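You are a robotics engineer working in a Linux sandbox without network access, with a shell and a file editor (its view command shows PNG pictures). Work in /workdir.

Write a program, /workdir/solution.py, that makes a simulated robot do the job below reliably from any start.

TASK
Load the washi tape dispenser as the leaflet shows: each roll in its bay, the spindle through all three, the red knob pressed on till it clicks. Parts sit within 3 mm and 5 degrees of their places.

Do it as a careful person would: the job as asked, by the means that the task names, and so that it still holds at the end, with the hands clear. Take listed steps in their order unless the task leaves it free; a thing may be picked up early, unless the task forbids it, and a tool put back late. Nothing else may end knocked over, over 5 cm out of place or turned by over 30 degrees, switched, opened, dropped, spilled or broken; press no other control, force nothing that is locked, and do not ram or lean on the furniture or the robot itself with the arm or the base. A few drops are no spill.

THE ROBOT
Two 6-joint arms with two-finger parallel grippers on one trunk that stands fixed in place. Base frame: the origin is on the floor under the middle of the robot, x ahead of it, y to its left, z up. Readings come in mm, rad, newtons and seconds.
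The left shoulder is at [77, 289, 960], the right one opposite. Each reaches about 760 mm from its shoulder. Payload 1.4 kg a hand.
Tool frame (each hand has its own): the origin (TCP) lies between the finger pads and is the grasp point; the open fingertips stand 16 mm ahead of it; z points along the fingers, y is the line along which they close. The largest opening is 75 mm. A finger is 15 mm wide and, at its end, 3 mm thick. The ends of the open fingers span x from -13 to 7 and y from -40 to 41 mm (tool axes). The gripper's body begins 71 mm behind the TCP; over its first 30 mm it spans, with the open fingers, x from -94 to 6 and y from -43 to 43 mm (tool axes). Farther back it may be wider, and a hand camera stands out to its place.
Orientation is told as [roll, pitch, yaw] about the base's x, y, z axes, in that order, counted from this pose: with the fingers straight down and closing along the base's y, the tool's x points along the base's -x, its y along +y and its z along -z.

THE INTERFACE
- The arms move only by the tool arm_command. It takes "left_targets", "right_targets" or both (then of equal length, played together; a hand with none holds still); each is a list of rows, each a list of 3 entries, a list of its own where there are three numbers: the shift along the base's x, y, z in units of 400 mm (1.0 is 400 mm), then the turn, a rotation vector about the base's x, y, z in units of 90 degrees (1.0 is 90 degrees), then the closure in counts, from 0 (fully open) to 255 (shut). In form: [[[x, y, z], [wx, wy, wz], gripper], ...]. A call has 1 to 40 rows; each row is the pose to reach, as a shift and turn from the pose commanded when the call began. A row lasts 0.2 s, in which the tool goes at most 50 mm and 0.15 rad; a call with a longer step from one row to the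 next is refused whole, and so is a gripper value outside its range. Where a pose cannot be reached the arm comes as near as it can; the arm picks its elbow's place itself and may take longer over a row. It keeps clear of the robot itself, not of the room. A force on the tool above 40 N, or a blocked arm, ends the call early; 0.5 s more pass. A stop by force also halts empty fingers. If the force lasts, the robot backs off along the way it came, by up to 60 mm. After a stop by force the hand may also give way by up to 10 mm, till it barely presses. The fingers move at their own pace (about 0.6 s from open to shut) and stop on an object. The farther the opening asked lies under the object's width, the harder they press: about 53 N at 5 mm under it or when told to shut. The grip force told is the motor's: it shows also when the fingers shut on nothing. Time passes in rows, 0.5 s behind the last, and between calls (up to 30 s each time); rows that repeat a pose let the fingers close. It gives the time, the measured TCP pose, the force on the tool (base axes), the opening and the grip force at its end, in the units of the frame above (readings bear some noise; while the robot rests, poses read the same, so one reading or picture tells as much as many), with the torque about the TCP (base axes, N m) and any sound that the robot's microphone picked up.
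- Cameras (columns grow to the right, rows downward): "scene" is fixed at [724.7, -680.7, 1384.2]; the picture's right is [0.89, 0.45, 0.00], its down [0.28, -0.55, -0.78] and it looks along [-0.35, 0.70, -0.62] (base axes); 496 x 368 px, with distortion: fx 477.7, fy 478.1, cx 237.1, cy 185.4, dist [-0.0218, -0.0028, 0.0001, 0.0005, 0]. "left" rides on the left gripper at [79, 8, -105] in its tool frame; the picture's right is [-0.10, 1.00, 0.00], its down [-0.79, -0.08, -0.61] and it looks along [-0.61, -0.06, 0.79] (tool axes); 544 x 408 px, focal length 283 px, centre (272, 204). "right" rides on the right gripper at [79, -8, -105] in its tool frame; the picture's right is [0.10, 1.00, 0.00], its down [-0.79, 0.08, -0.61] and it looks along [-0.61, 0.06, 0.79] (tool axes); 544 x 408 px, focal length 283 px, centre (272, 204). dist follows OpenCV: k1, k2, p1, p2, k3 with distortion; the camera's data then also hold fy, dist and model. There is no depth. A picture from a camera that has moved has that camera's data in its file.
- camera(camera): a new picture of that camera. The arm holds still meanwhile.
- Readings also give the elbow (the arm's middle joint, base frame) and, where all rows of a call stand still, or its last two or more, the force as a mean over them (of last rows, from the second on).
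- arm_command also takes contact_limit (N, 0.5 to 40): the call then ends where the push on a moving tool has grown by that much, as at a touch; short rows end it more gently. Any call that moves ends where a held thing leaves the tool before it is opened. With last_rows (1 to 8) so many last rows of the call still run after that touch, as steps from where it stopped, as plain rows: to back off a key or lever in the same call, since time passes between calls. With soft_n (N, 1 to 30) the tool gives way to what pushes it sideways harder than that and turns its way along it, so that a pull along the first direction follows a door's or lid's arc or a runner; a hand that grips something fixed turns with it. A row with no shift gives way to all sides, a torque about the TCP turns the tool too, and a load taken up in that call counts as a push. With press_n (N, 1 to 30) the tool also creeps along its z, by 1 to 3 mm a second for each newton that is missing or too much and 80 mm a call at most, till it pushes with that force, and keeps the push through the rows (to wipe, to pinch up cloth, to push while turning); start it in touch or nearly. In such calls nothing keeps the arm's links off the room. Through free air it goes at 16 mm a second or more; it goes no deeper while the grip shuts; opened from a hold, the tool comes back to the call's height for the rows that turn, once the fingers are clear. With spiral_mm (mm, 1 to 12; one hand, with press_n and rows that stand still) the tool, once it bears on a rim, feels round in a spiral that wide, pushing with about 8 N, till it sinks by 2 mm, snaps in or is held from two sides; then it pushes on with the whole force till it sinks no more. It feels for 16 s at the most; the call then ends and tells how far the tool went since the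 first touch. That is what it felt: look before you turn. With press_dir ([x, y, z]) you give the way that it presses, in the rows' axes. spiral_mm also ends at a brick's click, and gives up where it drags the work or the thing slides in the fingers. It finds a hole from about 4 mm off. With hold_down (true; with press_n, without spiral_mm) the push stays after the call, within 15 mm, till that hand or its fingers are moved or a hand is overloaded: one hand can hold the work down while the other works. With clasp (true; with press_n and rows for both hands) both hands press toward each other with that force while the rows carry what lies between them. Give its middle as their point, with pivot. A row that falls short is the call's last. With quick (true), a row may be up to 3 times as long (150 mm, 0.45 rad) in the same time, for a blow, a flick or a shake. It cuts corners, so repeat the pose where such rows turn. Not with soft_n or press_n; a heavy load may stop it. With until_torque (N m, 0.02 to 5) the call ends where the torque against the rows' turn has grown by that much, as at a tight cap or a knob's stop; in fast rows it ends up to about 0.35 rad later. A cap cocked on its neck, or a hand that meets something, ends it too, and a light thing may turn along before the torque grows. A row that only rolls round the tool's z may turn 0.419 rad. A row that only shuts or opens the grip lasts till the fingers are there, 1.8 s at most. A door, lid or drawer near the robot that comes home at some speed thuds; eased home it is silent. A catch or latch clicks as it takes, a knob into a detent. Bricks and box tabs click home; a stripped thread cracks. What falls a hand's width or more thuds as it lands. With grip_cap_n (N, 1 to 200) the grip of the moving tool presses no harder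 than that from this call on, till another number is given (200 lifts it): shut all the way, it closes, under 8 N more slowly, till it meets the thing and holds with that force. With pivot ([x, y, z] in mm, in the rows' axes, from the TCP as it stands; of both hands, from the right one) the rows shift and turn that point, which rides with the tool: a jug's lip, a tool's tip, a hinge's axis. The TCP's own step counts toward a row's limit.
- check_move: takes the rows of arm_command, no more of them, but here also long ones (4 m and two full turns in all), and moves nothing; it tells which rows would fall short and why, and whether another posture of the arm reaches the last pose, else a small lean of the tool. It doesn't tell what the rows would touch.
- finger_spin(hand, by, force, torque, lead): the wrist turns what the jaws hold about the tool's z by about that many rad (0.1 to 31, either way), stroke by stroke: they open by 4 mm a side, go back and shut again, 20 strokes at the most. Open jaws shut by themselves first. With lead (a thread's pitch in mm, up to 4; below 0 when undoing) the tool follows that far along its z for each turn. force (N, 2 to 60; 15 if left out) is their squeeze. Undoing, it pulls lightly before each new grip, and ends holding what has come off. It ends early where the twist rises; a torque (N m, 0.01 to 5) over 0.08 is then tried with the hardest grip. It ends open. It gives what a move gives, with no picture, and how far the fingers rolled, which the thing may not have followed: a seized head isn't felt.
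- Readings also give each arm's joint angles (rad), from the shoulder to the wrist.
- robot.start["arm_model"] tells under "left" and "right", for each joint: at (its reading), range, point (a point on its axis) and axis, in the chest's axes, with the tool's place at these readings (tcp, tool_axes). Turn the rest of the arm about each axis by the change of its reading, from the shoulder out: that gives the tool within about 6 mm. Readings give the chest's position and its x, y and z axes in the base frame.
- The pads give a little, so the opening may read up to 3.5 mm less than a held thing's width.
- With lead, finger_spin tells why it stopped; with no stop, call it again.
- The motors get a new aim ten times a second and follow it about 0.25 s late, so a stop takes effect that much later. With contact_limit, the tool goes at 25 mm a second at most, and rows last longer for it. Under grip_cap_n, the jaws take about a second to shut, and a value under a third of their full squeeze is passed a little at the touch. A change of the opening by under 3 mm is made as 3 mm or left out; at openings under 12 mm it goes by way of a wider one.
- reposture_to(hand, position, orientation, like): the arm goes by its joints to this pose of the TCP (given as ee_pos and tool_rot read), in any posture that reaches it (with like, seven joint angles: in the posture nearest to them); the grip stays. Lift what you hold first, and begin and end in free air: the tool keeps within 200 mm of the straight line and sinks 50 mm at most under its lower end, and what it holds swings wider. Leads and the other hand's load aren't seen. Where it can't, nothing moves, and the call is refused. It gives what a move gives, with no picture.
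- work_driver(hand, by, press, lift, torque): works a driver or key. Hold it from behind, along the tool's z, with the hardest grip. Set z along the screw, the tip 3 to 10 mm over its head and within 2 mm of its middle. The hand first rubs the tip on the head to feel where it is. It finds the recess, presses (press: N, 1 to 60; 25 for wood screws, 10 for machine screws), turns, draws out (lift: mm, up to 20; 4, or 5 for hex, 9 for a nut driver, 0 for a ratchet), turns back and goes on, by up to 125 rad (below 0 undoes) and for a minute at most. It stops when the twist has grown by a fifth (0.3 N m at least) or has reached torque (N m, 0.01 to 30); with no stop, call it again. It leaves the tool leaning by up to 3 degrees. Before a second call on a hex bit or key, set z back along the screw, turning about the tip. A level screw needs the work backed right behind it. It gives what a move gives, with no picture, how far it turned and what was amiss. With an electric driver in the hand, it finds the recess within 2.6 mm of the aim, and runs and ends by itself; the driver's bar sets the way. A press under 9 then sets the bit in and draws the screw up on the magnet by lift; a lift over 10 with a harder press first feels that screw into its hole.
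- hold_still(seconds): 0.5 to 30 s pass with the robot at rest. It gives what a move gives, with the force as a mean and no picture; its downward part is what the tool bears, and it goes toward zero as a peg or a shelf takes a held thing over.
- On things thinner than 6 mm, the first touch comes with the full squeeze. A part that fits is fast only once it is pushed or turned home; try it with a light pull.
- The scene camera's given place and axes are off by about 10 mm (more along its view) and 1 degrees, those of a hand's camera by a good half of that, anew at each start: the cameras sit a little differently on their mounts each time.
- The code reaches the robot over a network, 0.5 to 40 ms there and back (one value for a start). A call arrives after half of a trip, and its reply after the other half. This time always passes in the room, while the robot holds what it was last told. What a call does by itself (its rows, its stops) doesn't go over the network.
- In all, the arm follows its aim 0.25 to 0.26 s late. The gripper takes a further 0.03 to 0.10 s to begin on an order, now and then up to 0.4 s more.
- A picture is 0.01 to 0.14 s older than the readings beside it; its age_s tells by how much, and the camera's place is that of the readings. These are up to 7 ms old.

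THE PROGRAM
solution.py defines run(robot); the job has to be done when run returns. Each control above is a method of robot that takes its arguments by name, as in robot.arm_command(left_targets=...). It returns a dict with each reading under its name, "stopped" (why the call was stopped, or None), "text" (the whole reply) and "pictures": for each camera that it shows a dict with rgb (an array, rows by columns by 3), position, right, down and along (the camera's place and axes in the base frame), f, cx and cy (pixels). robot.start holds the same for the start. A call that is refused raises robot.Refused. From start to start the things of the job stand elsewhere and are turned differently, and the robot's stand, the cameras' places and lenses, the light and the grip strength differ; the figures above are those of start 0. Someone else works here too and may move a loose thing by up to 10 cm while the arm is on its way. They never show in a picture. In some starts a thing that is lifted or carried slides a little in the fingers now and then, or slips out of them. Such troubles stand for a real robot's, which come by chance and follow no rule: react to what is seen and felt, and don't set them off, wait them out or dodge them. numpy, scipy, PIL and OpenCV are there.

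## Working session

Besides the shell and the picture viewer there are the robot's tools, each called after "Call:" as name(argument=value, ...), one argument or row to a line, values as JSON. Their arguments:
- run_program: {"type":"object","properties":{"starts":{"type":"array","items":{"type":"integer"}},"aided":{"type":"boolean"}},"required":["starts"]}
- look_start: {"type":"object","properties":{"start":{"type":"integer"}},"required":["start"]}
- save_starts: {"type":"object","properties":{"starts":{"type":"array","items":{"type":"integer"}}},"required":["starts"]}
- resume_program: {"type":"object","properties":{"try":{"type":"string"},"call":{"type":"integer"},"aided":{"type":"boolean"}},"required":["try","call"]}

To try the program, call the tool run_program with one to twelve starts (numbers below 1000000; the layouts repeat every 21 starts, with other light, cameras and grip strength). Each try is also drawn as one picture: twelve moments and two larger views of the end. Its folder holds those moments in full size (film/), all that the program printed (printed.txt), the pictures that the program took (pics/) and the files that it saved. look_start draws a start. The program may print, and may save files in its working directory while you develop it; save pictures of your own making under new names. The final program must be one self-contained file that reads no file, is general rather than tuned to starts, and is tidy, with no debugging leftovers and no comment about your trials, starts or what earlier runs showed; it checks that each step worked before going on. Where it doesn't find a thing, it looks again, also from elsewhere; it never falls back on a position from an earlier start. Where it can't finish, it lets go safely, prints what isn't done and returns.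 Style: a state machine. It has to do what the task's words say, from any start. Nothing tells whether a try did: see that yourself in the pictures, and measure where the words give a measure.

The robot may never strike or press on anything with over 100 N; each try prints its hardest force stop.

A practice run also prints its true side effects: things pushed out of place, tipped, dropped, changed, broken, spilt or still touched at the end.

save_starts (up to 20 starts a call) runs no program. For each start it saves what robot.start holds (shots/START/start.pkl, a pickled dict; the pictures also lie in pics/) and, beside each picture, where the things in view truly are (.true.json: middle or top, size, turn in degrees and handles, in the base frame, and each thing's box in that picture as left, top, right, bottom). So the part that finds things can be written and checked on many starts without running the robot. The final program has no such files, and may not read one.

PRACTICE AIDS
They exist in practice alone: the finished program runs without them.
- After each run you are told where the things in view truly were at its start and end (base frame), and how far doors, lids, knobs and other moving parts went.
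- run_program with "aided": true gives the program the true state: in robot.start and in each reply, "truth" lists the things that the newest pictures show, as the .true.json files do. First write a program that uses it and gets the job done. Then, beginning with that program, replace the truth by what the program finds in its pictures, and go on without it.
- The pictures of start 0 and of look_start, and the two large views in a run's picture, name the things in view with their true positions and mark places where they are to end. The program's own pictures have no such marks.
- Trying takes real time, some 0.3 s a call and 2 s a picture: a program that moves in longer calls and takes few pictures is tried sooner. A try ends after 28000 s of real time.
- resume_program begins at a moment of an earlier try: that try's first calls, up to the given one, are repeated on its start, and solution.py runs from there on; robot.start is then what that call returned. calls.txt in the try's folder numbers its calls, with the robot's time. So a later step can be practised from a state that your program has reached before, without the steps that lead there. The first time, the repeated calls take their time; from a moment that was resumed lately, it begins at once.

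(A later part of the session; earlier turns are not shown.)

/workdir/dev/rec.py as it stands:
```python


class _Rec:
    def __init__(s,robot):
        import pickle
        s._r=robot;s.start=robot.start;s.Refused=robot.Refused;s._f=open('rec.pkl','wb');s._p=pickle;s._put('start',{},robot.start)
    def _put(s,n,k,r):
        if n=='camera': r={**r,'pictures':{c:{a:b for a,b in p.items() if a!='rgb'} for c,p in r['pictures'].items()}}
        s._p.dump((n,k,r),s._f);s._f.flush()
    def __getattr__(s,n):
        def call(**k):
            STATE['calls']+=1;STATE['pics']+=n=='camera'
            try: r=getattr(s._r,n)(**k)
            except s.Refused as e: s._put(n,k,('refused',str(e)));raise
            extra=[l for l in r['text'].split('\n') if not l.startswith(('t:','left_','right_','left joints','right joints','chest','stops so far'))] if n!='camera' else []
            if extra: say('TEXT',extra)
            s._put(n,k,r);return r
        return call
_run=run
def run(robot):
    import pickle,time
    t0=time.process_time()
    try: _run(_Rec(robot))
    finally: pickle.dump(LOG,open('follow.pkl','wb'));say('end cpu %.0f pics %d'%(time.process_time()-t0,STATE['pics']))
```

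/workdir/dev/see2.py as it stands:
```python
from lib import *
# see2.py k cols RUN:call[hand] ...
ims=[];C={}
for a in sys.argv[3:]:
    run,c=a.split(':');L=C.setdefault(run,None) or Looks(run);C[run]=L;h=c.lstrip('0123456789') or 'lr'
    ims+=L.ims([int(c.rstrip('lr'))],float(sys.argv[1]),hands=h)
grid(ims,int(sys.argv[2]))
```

```bash
cd /workdir/dev && export OMP_NUM_THREADS=1 OPENBLAS_NUM_THREADS=1; sed -n '/^155 TROUBLE/,/^164 == STATE fetch/p' ../runs/031_start5/log.txt | grep -v "loosen\|CHECK" | cut -c1-150; sed -n '/^291 TROUBLE/,/^313 == STATE fetch/p' ../runs/031_start5/log.txt | grep -v "loosen\|CHECK\|pic " | cut -c1-170;  python see2.py 1 3 031_start5:168 031_start5:204 031_start5:375 031_start5:484
```

```text
155 TROUBLE injected drop
155 == STATE recover
156   glide left 0 miss 8.7 [-4.3  2.1 -7. ]
157   glide right 0 miss 1.6 [0.9 0.5 1.1]
157 == STATE search
159 go right 1 2.0 makes way 1.4
160 go left 1 2.0
162 go right 1 2.0
164 judge stand [6.2 7.  6. ]
164 judge teal [6.8 7.3 7. ]
164 judge pink [9.2 4.1 8.4 7.6]
164   finding yellow 0 0.28 [ 814. -421.  763.] [ 0.7  0.7 -0. ] [3.6 2.6 1.5]
164 judge yellow [3.6 3.4 5.7 3.9]
164   finding yellow 58 -0.32 [539.   8. 787.] [-0.5 -0.2 -0.9] [ 2.1  4.  -0.7 -0.5]
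164   finding yellow 30 0.16 [567.  73. 765.] [-0.4 -0.1 -0.9] [ 5.7 -0.8  0. ]
164   finding yellow 30 -0.32 [535.  10. 768.] [-0.5 -0.5 -0.7] [-0.4  3.8]
164   finding yellow 30 -3.14 [591. 123. 746.] [-0.3  0.1 -0.9] [ 3.6 -0.1 -0.1]
164   finding yellow 30 -0.09 [544.  24. 763.] [-0.1  0.3 -0.9] [ 3.6 -1.8 -0.4]
164 find yellow 0.39
164 judge spindle [7.3 4.7 7.  6. ]
164 judge knob [7.3 7.8]
164 == STATE choose
164 world sta(500,-18,738|-39) tea(485,5,781|-39) pin(503,-8,782|-39) yel(523,-25,781|-41) spi(569,-221,762|120) kno(457,-101,747|-38) table 738.6
164 == STATE fetch spindle right 1.8 load
291 TROUBLE the spindle doesn't go in
291 == STATE recover
293   glide right 0 miss 2.3 [ 1.5 -1.   1.4]
294   glide right 0 miss 2.6 [1.3 0.9 2.1]
294 == STATE search
296 go left 1 1.7
298 judge stand [7.  6.9]
298 judge teal [8.9 7.4]
298 judge pink [7.  8.5]
298 judge yellow [6.4 5. ]
298 judge knob [7.4]
298 go left 1 2.0
300 go left 1 2.0
301 judge yellow [6.7 5.2 6.5]
301 find yellow 0.56
301 == STATE choose
301 world sta(462,13,739|-35) tea(445,36,781|-34) pin(462,24,782|-34) yel(488,6,783|-37) spi(607,-87,847|141) kno(456,-101,747|-42) table 738.8
301 == STATE go_on
301 == STATE set_down
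301 go left 1 2.0
302 go right 1 2.0
306   glide right 0 miss 2.4 [0.4 0.8 2.2]
307   glide right 1 miss 3.5 [0.8 0.5 3.3]
308   glide right 2 miss 1.0 [1.  0.1 0.2]
310   glide right 0 miss 3.1 [ 0.4  0.5 -3. ]
312   glide right 0 miss 5.5 [2.5 0.1 4.8]
313 == STATE choose
313 world sta(461,14,739|-35) tea(444,37,781|-34) pin(461,25,782|-34) yel(486,7,782|-37) spi(586,-147,752|120) kno(456,-100,747|-43) table 738.8
313 == STATE fetch yellow left 1.7 [380.  80.]Traceback (most recent call last):
  File "/workdir/dev/see2.py", line 6, in <module>
    ims+=L.ims([int(c.rstrip('lr'))],float(sys.argv[1]),hands=h)
         ~~~~~^^^^^^^^^^^^^^^^^^^^^^^^^^^^^^^^^^^^^^^^^^^^^^^^^^
  File "/workdir/dev/lib.py", line 111, in ims
    for v in s.load(c,when):
             ~~~~~~^^^^^^^^
  File "/workdir/dev/lib.py", line 107, in load
    l=s.by[l] if isinstance(l,int) else l;s.set(l[when]);n=len(l['hands']);return [s.view(i) for i in range(l['pic']-n,l['pic'])]
      ~~~~^^^
KeyError: 375
```

```bash
cd /workdir/dev && export OMP_NUM_THREADS=1; sed -i 's/l=s.by\[l\] if isinstance(l,int) else l;/l=s.by[max(c for c in s.by if c<=l)] if isinstance(l,int) else l;/' lib.py; python see2.py 1 3 031_start5:168 031_start5:204l 031_start5:213l 031_start5:375r 031_start5:484r
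```

```text
(no output)
```

View /workdir/v/a.png

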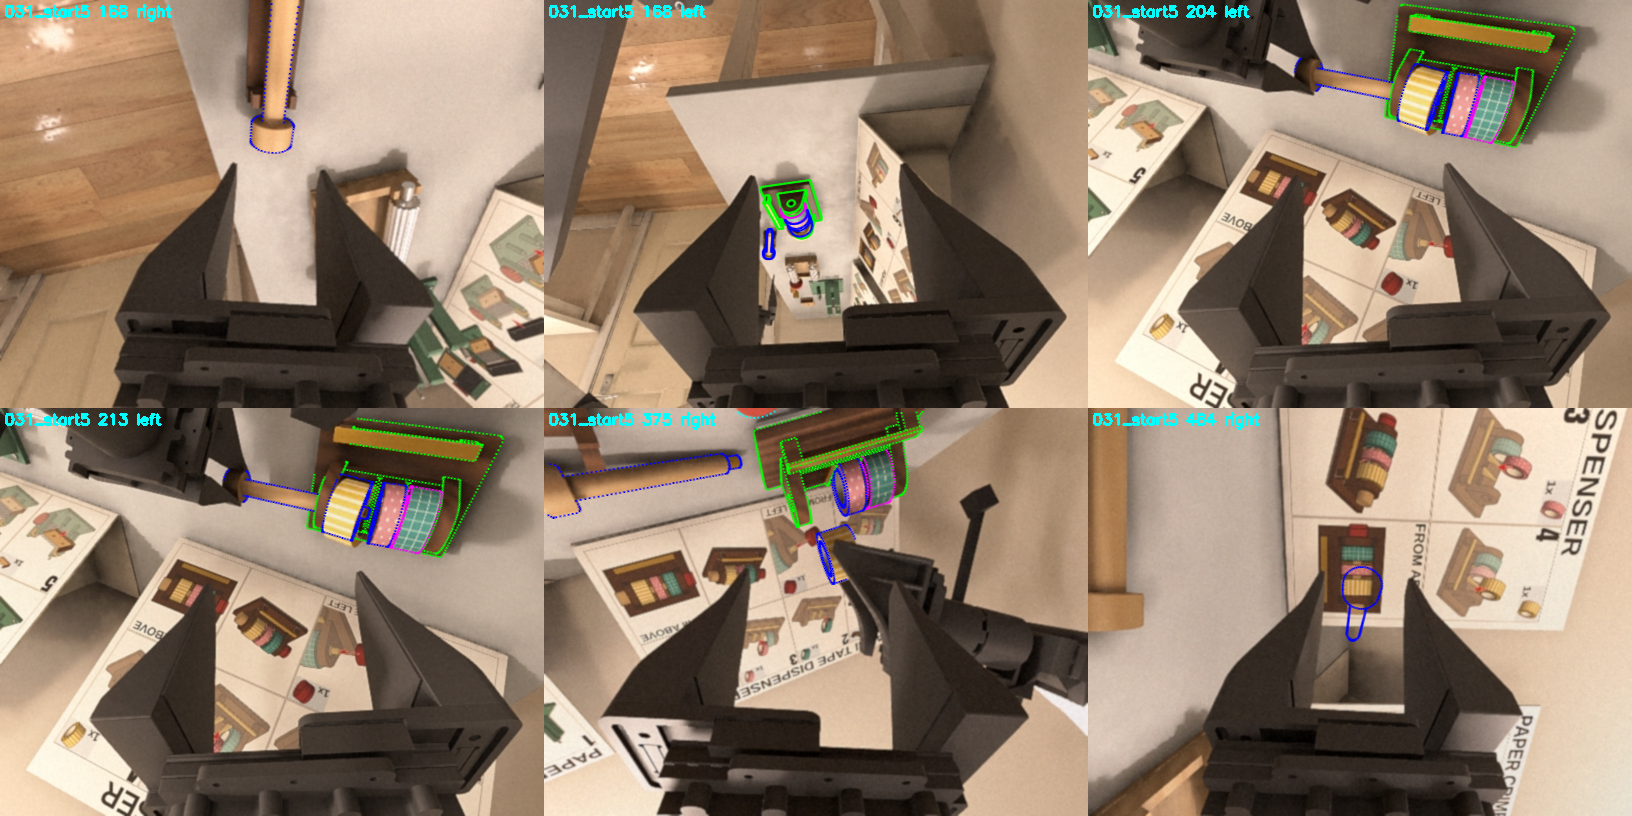

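```bash
cd /workdir; ls; wc -l src/*; cat build.sh
```

```text
__pycache__
build.sh
dev
pics
runs
shots
solution.py
src
start0
v
   126 src/a_geom.py
   230 src/b_arm.py
   172 src/c_solid.py
   197 src/d_view.py
   130 src/e_world.py
   349 src/f_scene.py
   521 src/g_plan.py
   252 src/h_work.py
   328 src/i_job.py
  2305 total
#!/bin/bash
# build.sh [final | extra files]
cd /workdir
if [ "$1" = final ]; then cat src/*.py | grep -v '^ *#D ' > solution.py
else (cat src/*.py | sed 's/#D //'; cat dev/dbg.py "$@" dev/rec.py) > solution.py; fi
python -m py_compile solution.py && wc -l solution.py
```

```bash
cd /workdir; cat src/a_geom.py src/b_arm.py
```

```text
from collections import Counter
from contextlib import suppress
from dataclasses import dataclass
from functools import cache

import cv2
import numpy as np
from scipy.sparse.csgraph import dijkstra
from scipy.spatial import ConvexHull
from scipy.spatial.distance import cdist
from scipy.spatial.transform import Rotation

DEG = np.pi / 180
HANDS = ("left", "right")
UP = np.array([0.0, 0.0, 1.0])
FINGERS_DOWN = np.diag([-1.0, 1.0, -1.0])


# ---------------------------------------------------------------- geometry

def unit(v):
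    v = np.asarray(v, float)
    return v / (np.linalg.norm(v, axis=-1, keepdims=True) + 1e-12)


def wrap(angle):
    return (angle + np.pi) % (2 * np.pi) - np.pi


def rot(vector):
    return cv2.Rodrigues(np.asarray(vector, float))[0]


def rotvec(R):
    return Rotation.from_matrix(R).as_rotvec()


def about(axis, angle):
    """Rotations about axis 0, 1 or 2; the angle may be an array."""
    angle = np.asarray(angle, float)
    i, j = (axis + 1) % 3, (axis + 2) % 3
    R = np.zeros(angle.shape + (3, 3))
    R[..., axis, axis] = 1
    R[..., i, i] = R[..., j, j] = np.cos(angle)
    R[..., j, i] = np.sin(angle)
    R[..., i, j] = -R[..., j, i]
    return R


def pose(R=np.eye(3), p=(0, 0, 0)):
    R, p = np.asarray(R, float), np.asarray(p, float)
    M = np.zeros(np.broadcast_shapes(R.shape[:-2], p.shape[:-1]) + (4, 4))
    M[..., :3, :3], M[..., :3, 3], M[..., 3, 3] = R, p, 1
    return M


def shift(x, y, z):
    return pose(p=(x, y, z))


def inv(M):
    Rt = np.swapaxes(M[..., :3, :3], -1, -2)
    return pose(Rt, -(Rt @ M[..., :3, 3:])[..., 0])


def apply(M, points):
    return np.asarray(points, float) @ np.swapaxes(M[..., :3, :3], -1, -2) + M[..., None, :3, 3]


def twist(d):
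    return pose(rot(d[3:]), d[:3])


def untwist(M):
    return np.r_[M[:3, 3], rotvec(M[:3, :3])]


def gap(A, B):
    """Distance and angle between two poses."""
    d = untwist(inv(A) @ B)
    return np.linalg.norm(d[:3]), np.linalg.norm(d[3:])


def heading(M):
    return np.arctan2(M[..., 1, 0], M[..., 0, 0])


def line(A, B, step, turn=0.1):
    """Poses on the straight way from A (left out) to B."""
    w, d = rotvec(B[:3, :3] @ A[:3, :3].T), B[:3, 3] - A[:3, 3]
    n = max(1, int(np.ceil(max(np.linalg.norm(d) / step, np.linalg.norm(w) / turn))))
    return np.array([pose(rot(w * t) @ A[:3, :3], A[:3, 3] + d * t) for t in np.arange(1, n + 1) / n])


def circle(radius, n, first=0.0, last=None):
    t = np.linspace(first, first + 2 * np.pi if last is None else last, n, endpoint=last is not None)
    return radius * np.c_[np.cos(t), np.sin(t)]


def circling(A, B, radius, nod, turns=2):
    """Poses from A to B that circle round the straight way, while their x nods round it too."""
    t = np.arange(1, 12 * turns + 1) / (12 * turns)
    rounds = np.sqrt(np.sin(np.pi * t).clip(min=0))[:, None] * np.tile(circle(1, 12), (turns, 1))
    return [A @ twist(untwist(inv(A) @ B) * k) @ twist([0, *radius * c, 0, *nod * c]) for k, c in zip(t, rounds)]


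def above(tool, height):
    """The tool's pose lifted as steeply as it can be without a shift across the fingers."""
    return pose(p=height * unit(UP - tool[..., :3, 1] * tool[..., 2:3, 1])) @ tool


def between(at, marks, rows):
    """Rows of numbers, interpolated."""
    return np.array([np.interp(at, marks, column) for column in np.transpose(rows)]).T


def spun(M, y):
    """The pose turned about its x till its y lies as near as it can to this direction."""
    z = unit(np.cross(M[:3, 0], y))
    return pose(np.c_[M[:3, 0], np.cross(z, M[:3, 0]), z], M[:3, 3])


def hand_turn(azimuth, tilt, roll=0.0):
    """Tool rotation whose camera faces `azimuth`. A positive tilt lowers the camera's side of the
    hand, a negative one the far side; roll leans the hand about the level line along `azimuth`."""
    return about(2, azimuth) @ about(0, roll) @ about(1, -np.asarray(tilt, float)) @ FINGERS_DOWN


# ---------------------------------------------------------------- arms

ROW = 0.2                                   # seconds
FAST, SLOW, GENTLE = 130.0, 45.0, 14.0      # mm/s


def closure_for(width):
    return int(round(255 * (1 - np.clip(width, 0, 75) / 75)))


class Stopped(Exception):
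    """A move ended early."""


class Barred(Stopped):
    """The robot left part of a move out, to keep clear of itself."""


class Arm:
    """Kinematics of one arm, its estimated errors and what its joints' friction has shown."""

    JOINTS = [0, 1, 3, 4, 5, 6]
    FRICTION = np.array([3.5, 12.5, 10.5, 10, 6, 5]) * 1e-3     # half the dead band, rad
    STIFFNESS = np.array([80, 80, 80, 10, 10, 10]) * 1e3        # N mm/rad
    WORKSPACE = shift(500, 0, 750)

    def __init__(self, start, hand):
        model = start["arm_model"][hand]
        self.hand, self.side = hand, 1 if hand == "left" else -1
        chest = pose(np.array(start["chest axes"]).T, start["chest position"])
        point = apply(chest, np.array(model["point"])[self.JOINTS])
        tcp = apply(chest, [model["tcp"]])[0]
        self.limits = np.array(model["range"])[self.JOINTS]
        at = np.array(model["at"])[self.JOINTS]
        self.base = np.r_[point[0, :2], point[1, 2]]
        plane = (point - self.base) @ about(2, -self.side * at[0])
        self.shoulder = plane[1, 0]
        self.upper = np.linalg.norm(plane[2] - plane[1])
        fore = (plane[3] - plane[2]) @ about(1, at[1] + at[2])
        self.fore, self.bend = np.hypot(fore[0], fore[2]), np.arctan2(fore[0], fore[2])
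        along = about(1, at[1:4].sum() - np.pi)[:, 2]
        self.neck = (plane[3] - plane[4]) @ along
        wrist = point[3] - about(2, -self.side * at[0]) @ along * self.neck
        self.offset = np.array(model["tool_axes"]) @ chest[:3, :3].T @ (tcp - wrist)

        self.error = np.zeros(18)                           # joint zeros, base, tool
        self.friction, self.bias = self.FRICTION, np.zeros(6)   # half width and middle of the dead band
        self.push, self.push_point = np.zeros(3), np.zeros(3)   # force in the base's axes, at a point of the tool
        self.closure = 0
        self.moves_since_stop = np.inf
        self.read(start)
        self.aim = self.q.copy()
        self.mount = self.given_mount = inv(self.reading) @ picture_pose(start["pictures"][hand])

    def read(self, reply):
        h = self.hand
        R = Rotation.from_euler("xyz", reply[h + "_tool_rot"]).as_matrix() @ FINGERS_DOWN
        self.reading = pose(R, reply[h + "_ee_pos"])
        self.q = self.motor_joints(self.reading)
        self.width = reply[h + "_gripper_width"]
        self.force = np.array(reply[h + "_wrist_force"])

    def links(self, q):
        """Elbow, both ends of the forearm, wrist, the motor that stands out from it, and the tool's pose."""
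        q = np.asarray(q)
        yaw, pitch = about(2, -self.side * q[..., 0]), q[..., 1:4].sum(-1) - np.pi

        def leaning(angle):
            return (yaw @ about(1, angle))[..., 2]
        elbow = self.base + yaw[..., 0] * self.shoulder + leaning(q[..., 1]) * self.upper
        end = elbow + leaning(q[..., 1] + q[..., 2] + self.bend) * self.fore
        heel = end - leaning(q[..., 1] + q[..., 2]) * self.fore * np.cos(self.bend)
        wrist = end - leaning(pitch) * self.neck
        R = yaw @ about(1, pitch)
        motor = wrist + 58 * R[..., 0]
        R = R @ about(0, self.side * (q[..., 4] - np.pi / 2)) @ about(2, self.side * q[..., 5]) @ FINGERS_DOWN
        return elbow, heel, end, wrist, motor, pose(R, wrist + R @ self.offset)

    def motor_pose(self, q):
        return self.links(q)[-1]

    def motor_joints(self, M):
        """Joint angles for tool poses as the motors tell them; beyond reach the elbow is out of range."""
        wrist = M[..., :3, 3] - M[..., :3, :3] @ self.offset - self.base
        yaw = np.arctan2(wrist[..., 1], wrist[..., 0])
        R = about(2, -yaw) @ M[..., :3, :3] @ FINGERS_DOWN
        pitch = np.arctan2(R[..., 0, 2], R[..., 2, 2])
        x = np.hypot(wrist[..., 0], wrist[..., 1]) - self.shoulder + self.neck * np.sin(pitch)
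        z = wrist[..., 2] + self.neck * np.cos(pitch)
        c = (x * x + z * z - self.upper ** 2 - self.fore ** 2) / (2 * self.upper * self.fore)
        knee = np.arccos(np.clip(c, -1, 1))
        q2 = np.arctan2(x, z) - np.arctan2(self.fore * np.sin(knee), self.upper + self.fore * np.cos(knee))
        q3 = knee - self.bend - np.maximum(c - 1, 0)
        q5 = np.pi / 2 - self.side * np.arcsin(np.clip(R[..., 1, 2], -1, 1))
        q6 = self.side * np.arctan2(R[..., 1, 0], R[..., 1, 1])
        return np.stack([-self.side * yaw, q2, q3, wrap(pitch + np.pi - q2 - q3), q5, q6], -1)

    def frames(self, error):
        return self.WORKSPACE @ twist(error[6:12]) @ inv(self.WORKSPACE), twist(error[12:])

    def tool(self, q=None, error=None):
        """Where the hand truly is at these motor angles."""
        error = self.error if error is None else error
        base, tip = self.frames(error)
        return base @ self.motor_pose((self.q if q is None else q) + error[:6]) @ tip

    def limbs(self, q):
        """Frames at the end of the forearm and at the wrist, with x along it and toward the motor."""
        heel, end, wrist, motor = apply(self.frames(self.error)[0], self.links(q + self.error[:6])[1:5])
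        y = about(2, -self.side * q[0])[:, 1]
        return [spun(pose(np.c_[unit(b - a), y, y], a), y) for a, b in ((end, heel), (wrist, motor))]

    def joints(self, M):
        base, tip = self.frames(self.error)
        return self.motor_joints(inv(base) @ M @ inv(tip)) - self.error[:6]

    def room(self, q):
        """How far the joints keep from their limits and from the outstretched arm, in rad."""
        low = np.maximum(self.limits[:, 0], [-9, -9, 0.55, -9, 0.3, -9])
        high = np.minimum(self.limits[:, 1], [9, 9, 9, 9, np.pi - 0.3, 9])
        return np.minimum(q - low, high - q).min(-1)

    def strain(self, q, push, point):
        """How far the commands have to lead the joints for this point of the tool to push with this force."""
        places = apply(self.motor_pose(q[..., None, :] + 1e-5 * np.eye(7, 6)), [point])[..., 0, :]
        work = (places * push[..., None, :]).sum(-1)
        return (work[..., :6] - work[..., 6:]) / 1e-5 / self.STIFFNESS

    def timed(self, path):
        """The path from the present posture on, and the length up to each of its points in mm."""
        path = np.vstack([self.q, path])
        steps = np.maximum(np.linalg.norm(np.diff(self.motor_pose(path)[:, :3, 3], axis=0), axis=1),
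                           170 * np.abs(np.diff(path, axis=0)).max(1))
        return path, np.r_[0, np.cumsum(steps + 1e-6)]

    def aims(self, path, push):
        """Commands that make the joints follow the path. Each leads its joint by the dead band, and the
        last lies in the middle of the band, where the joint stops creeping. Also tells how each last moved."""
        at, way, out = self.q, np.zeros(6), []
        for q, force in zip(path, np.linspace(self.push, push, len(path) + 1)[1:]):
            moves = np.abs(q - at) > 5e-4
            way, at = np.where(moves, np.sign(q - at), way), np.where(moves, q, at)
            rest = at + self.bias + (self.strain(at, force, self.push_point) if force.any() else 0)
            out.append(rest + way * self.friction)
        self.push = push
        return out + [out[-1]] * 2 + [rest], way

    def learn(self, goal, way, far):
        """Note how far from their goal the joints came to rest. After a stop, that tells where the command is."""
        wanted = self.motor_pose(goal)
        if self.moves_since_stop < 4 and far:
            self.moves_since_stop += 1
            off = np.r_[(self.reading - wanted)[:3, 3], untwist(inv(wanted) @ self.reading)[3:]] / self.moves_since_stop
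            self.aim = self.motor_joints(shift(*off[:3]) @ self.motor_pose(self.aim) @ pose(rot(off[3:])))
        elif gap(self.reading, wanted)[0] < 12:
            miss = (goal - self.q).clip(-0.02, 0.02) * np.abs(way)
            self.bias = self.bias + miss * 0.3
            self.friction = np.clip(self.friction + way * miss * (0.1 if far else 0.2), 0.5 * self.FRICTION, 1.6 * self.FRICTION)


class Body:
    """Moves the arms by their joints."""

    def __init__(self, robot):
        self.robot = robot
        self.arms = self.left, self.right = [Arm(robot.start, h) for h in HANDS]
        self.heard = ""

    def send(self, aims):
        """Play joint commands, given for one arm or both."""
        count = max(map(len, aims.values()))
        aims = {arm: np.array([arm.aim, *aims.get(arm, [arm.aim] * count)]) for arm in self.arms}
        steps = np.max([[max(d / 45, w / 0.135) for d, w in map(gap, M[:-1], M[1:])]
                        for M in (arm.motor_pose(a) for arm, a in aims.items())], 0)
        times = np.concatenate([i + np.arange(1, n + 1) / n for i, n in enumerate(steps.astype(int) + 1)])
        for first in range(0, len(times), 40):
            rows, ends = {}, {}
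            for arm, a in aims.items():
                q = between(times[first:first + 40], np.arange(len(a)), a)
                M, now = arm.motor_pose(q), arm.motor_pose(arm.aim)
                shifts, turns = (M[:, :3, 3] - now[:3, 3]) / 400, rotvec(M[:, :3, :3] @ now[:3, :3].T) / (np.pi / 2)
                rows[arm.hand + "_targets"] = [[s, w, arm.closure] for s, w in zip(shifts.tolist(), turns.tolist())]
                ends[arm] = q[-1]
            reply = self.take_in(self.robot.arm_command(**rows))
            stop = reply["stopped"] or next((row for row in reply["text"].splitlines() if "out of reach" in row), None)
            if stop:
                self.take_in(self.robot.hold_still(seconds=1))
                for arm in self.arms:
                    arm.aim, arm.push, arm.moves_since_stop = arm.q, np.zeros(3), 0
                raise (Stopped if reply["stopped"] else Barred)(stop)
            for arm in self.arms:
                arm.aim = ends[arm]

    def take_in(self, reply):
        self.heard += "".join(row for row in reply["text"].splitlines() if row.startswith("heard"))
        for arm in self.arms:
            arm.read(reply)
        return reply

    def follow(self, paths, speed, pushes=None, rows=1, free=True):
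        """Take one arm or both along paths of joint angles, at this mean speed in mm/s. The force
        that a hand pushes with changes evenly to its new value. Only free moves are learnt from."""
        timed = {arm: arm.timed(path) for arm, path in paths.items()}
        for arm, (_, length) in timed.items():
            arm.bias = arm.bias * np.exp(-free * length[-1] / 50)       # it holds only near where it was learnt
        rows = max(rows, int(max(length[-1] for _, length in timed.values()) / speed / ROW) + 1)
        t = np.arange(1, rows + 1) / rows
        share = t - 0.1 * np.sin(2 * np.pi * t)
        plans = {arm: arm.aims(between(share * length[-1], length, path), (pushes or {}).get(arm, arm.push))
                 for arm, (path, length) in timed.items()}
        self.send({arm: aims for arm, (aims, _) in plans.items()})
        for arm, (path, length) in timed.items():
            #D LOG.append(('follow',arm.hand,path[0],path[-1],arm.q,plans[arm][1],arm.bias.copy(),arm.friction.copy(),length[-1],speed,free,arm.push))
            if free:
                arm.learn(path[-1], plans[arm][1], length[-1] > 15)

    def bear(self, pushes):
        """Change the forces that the hands push with, where they are."""
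        self.follow({arm: [arm.q] for arm in pushes}, GENTLE, pushes, rows=5, free=False)

    def surge(self, gain):
        """Have both hands push so many times harder for a moment."""
        pulse = (gain - 1) * np.array([0.5, 1, 1, 0.5, 0])
        self.send({arm: arm.aim + np.outer(pulse, arm.strain(arm.q, arm.push, arm.push_point)) for arm in self.arms})

    def set_fingers(self, arm, width):
        arm.closure = closure_for(width)
        self.send({arm: [arm.aim] * 2})
```

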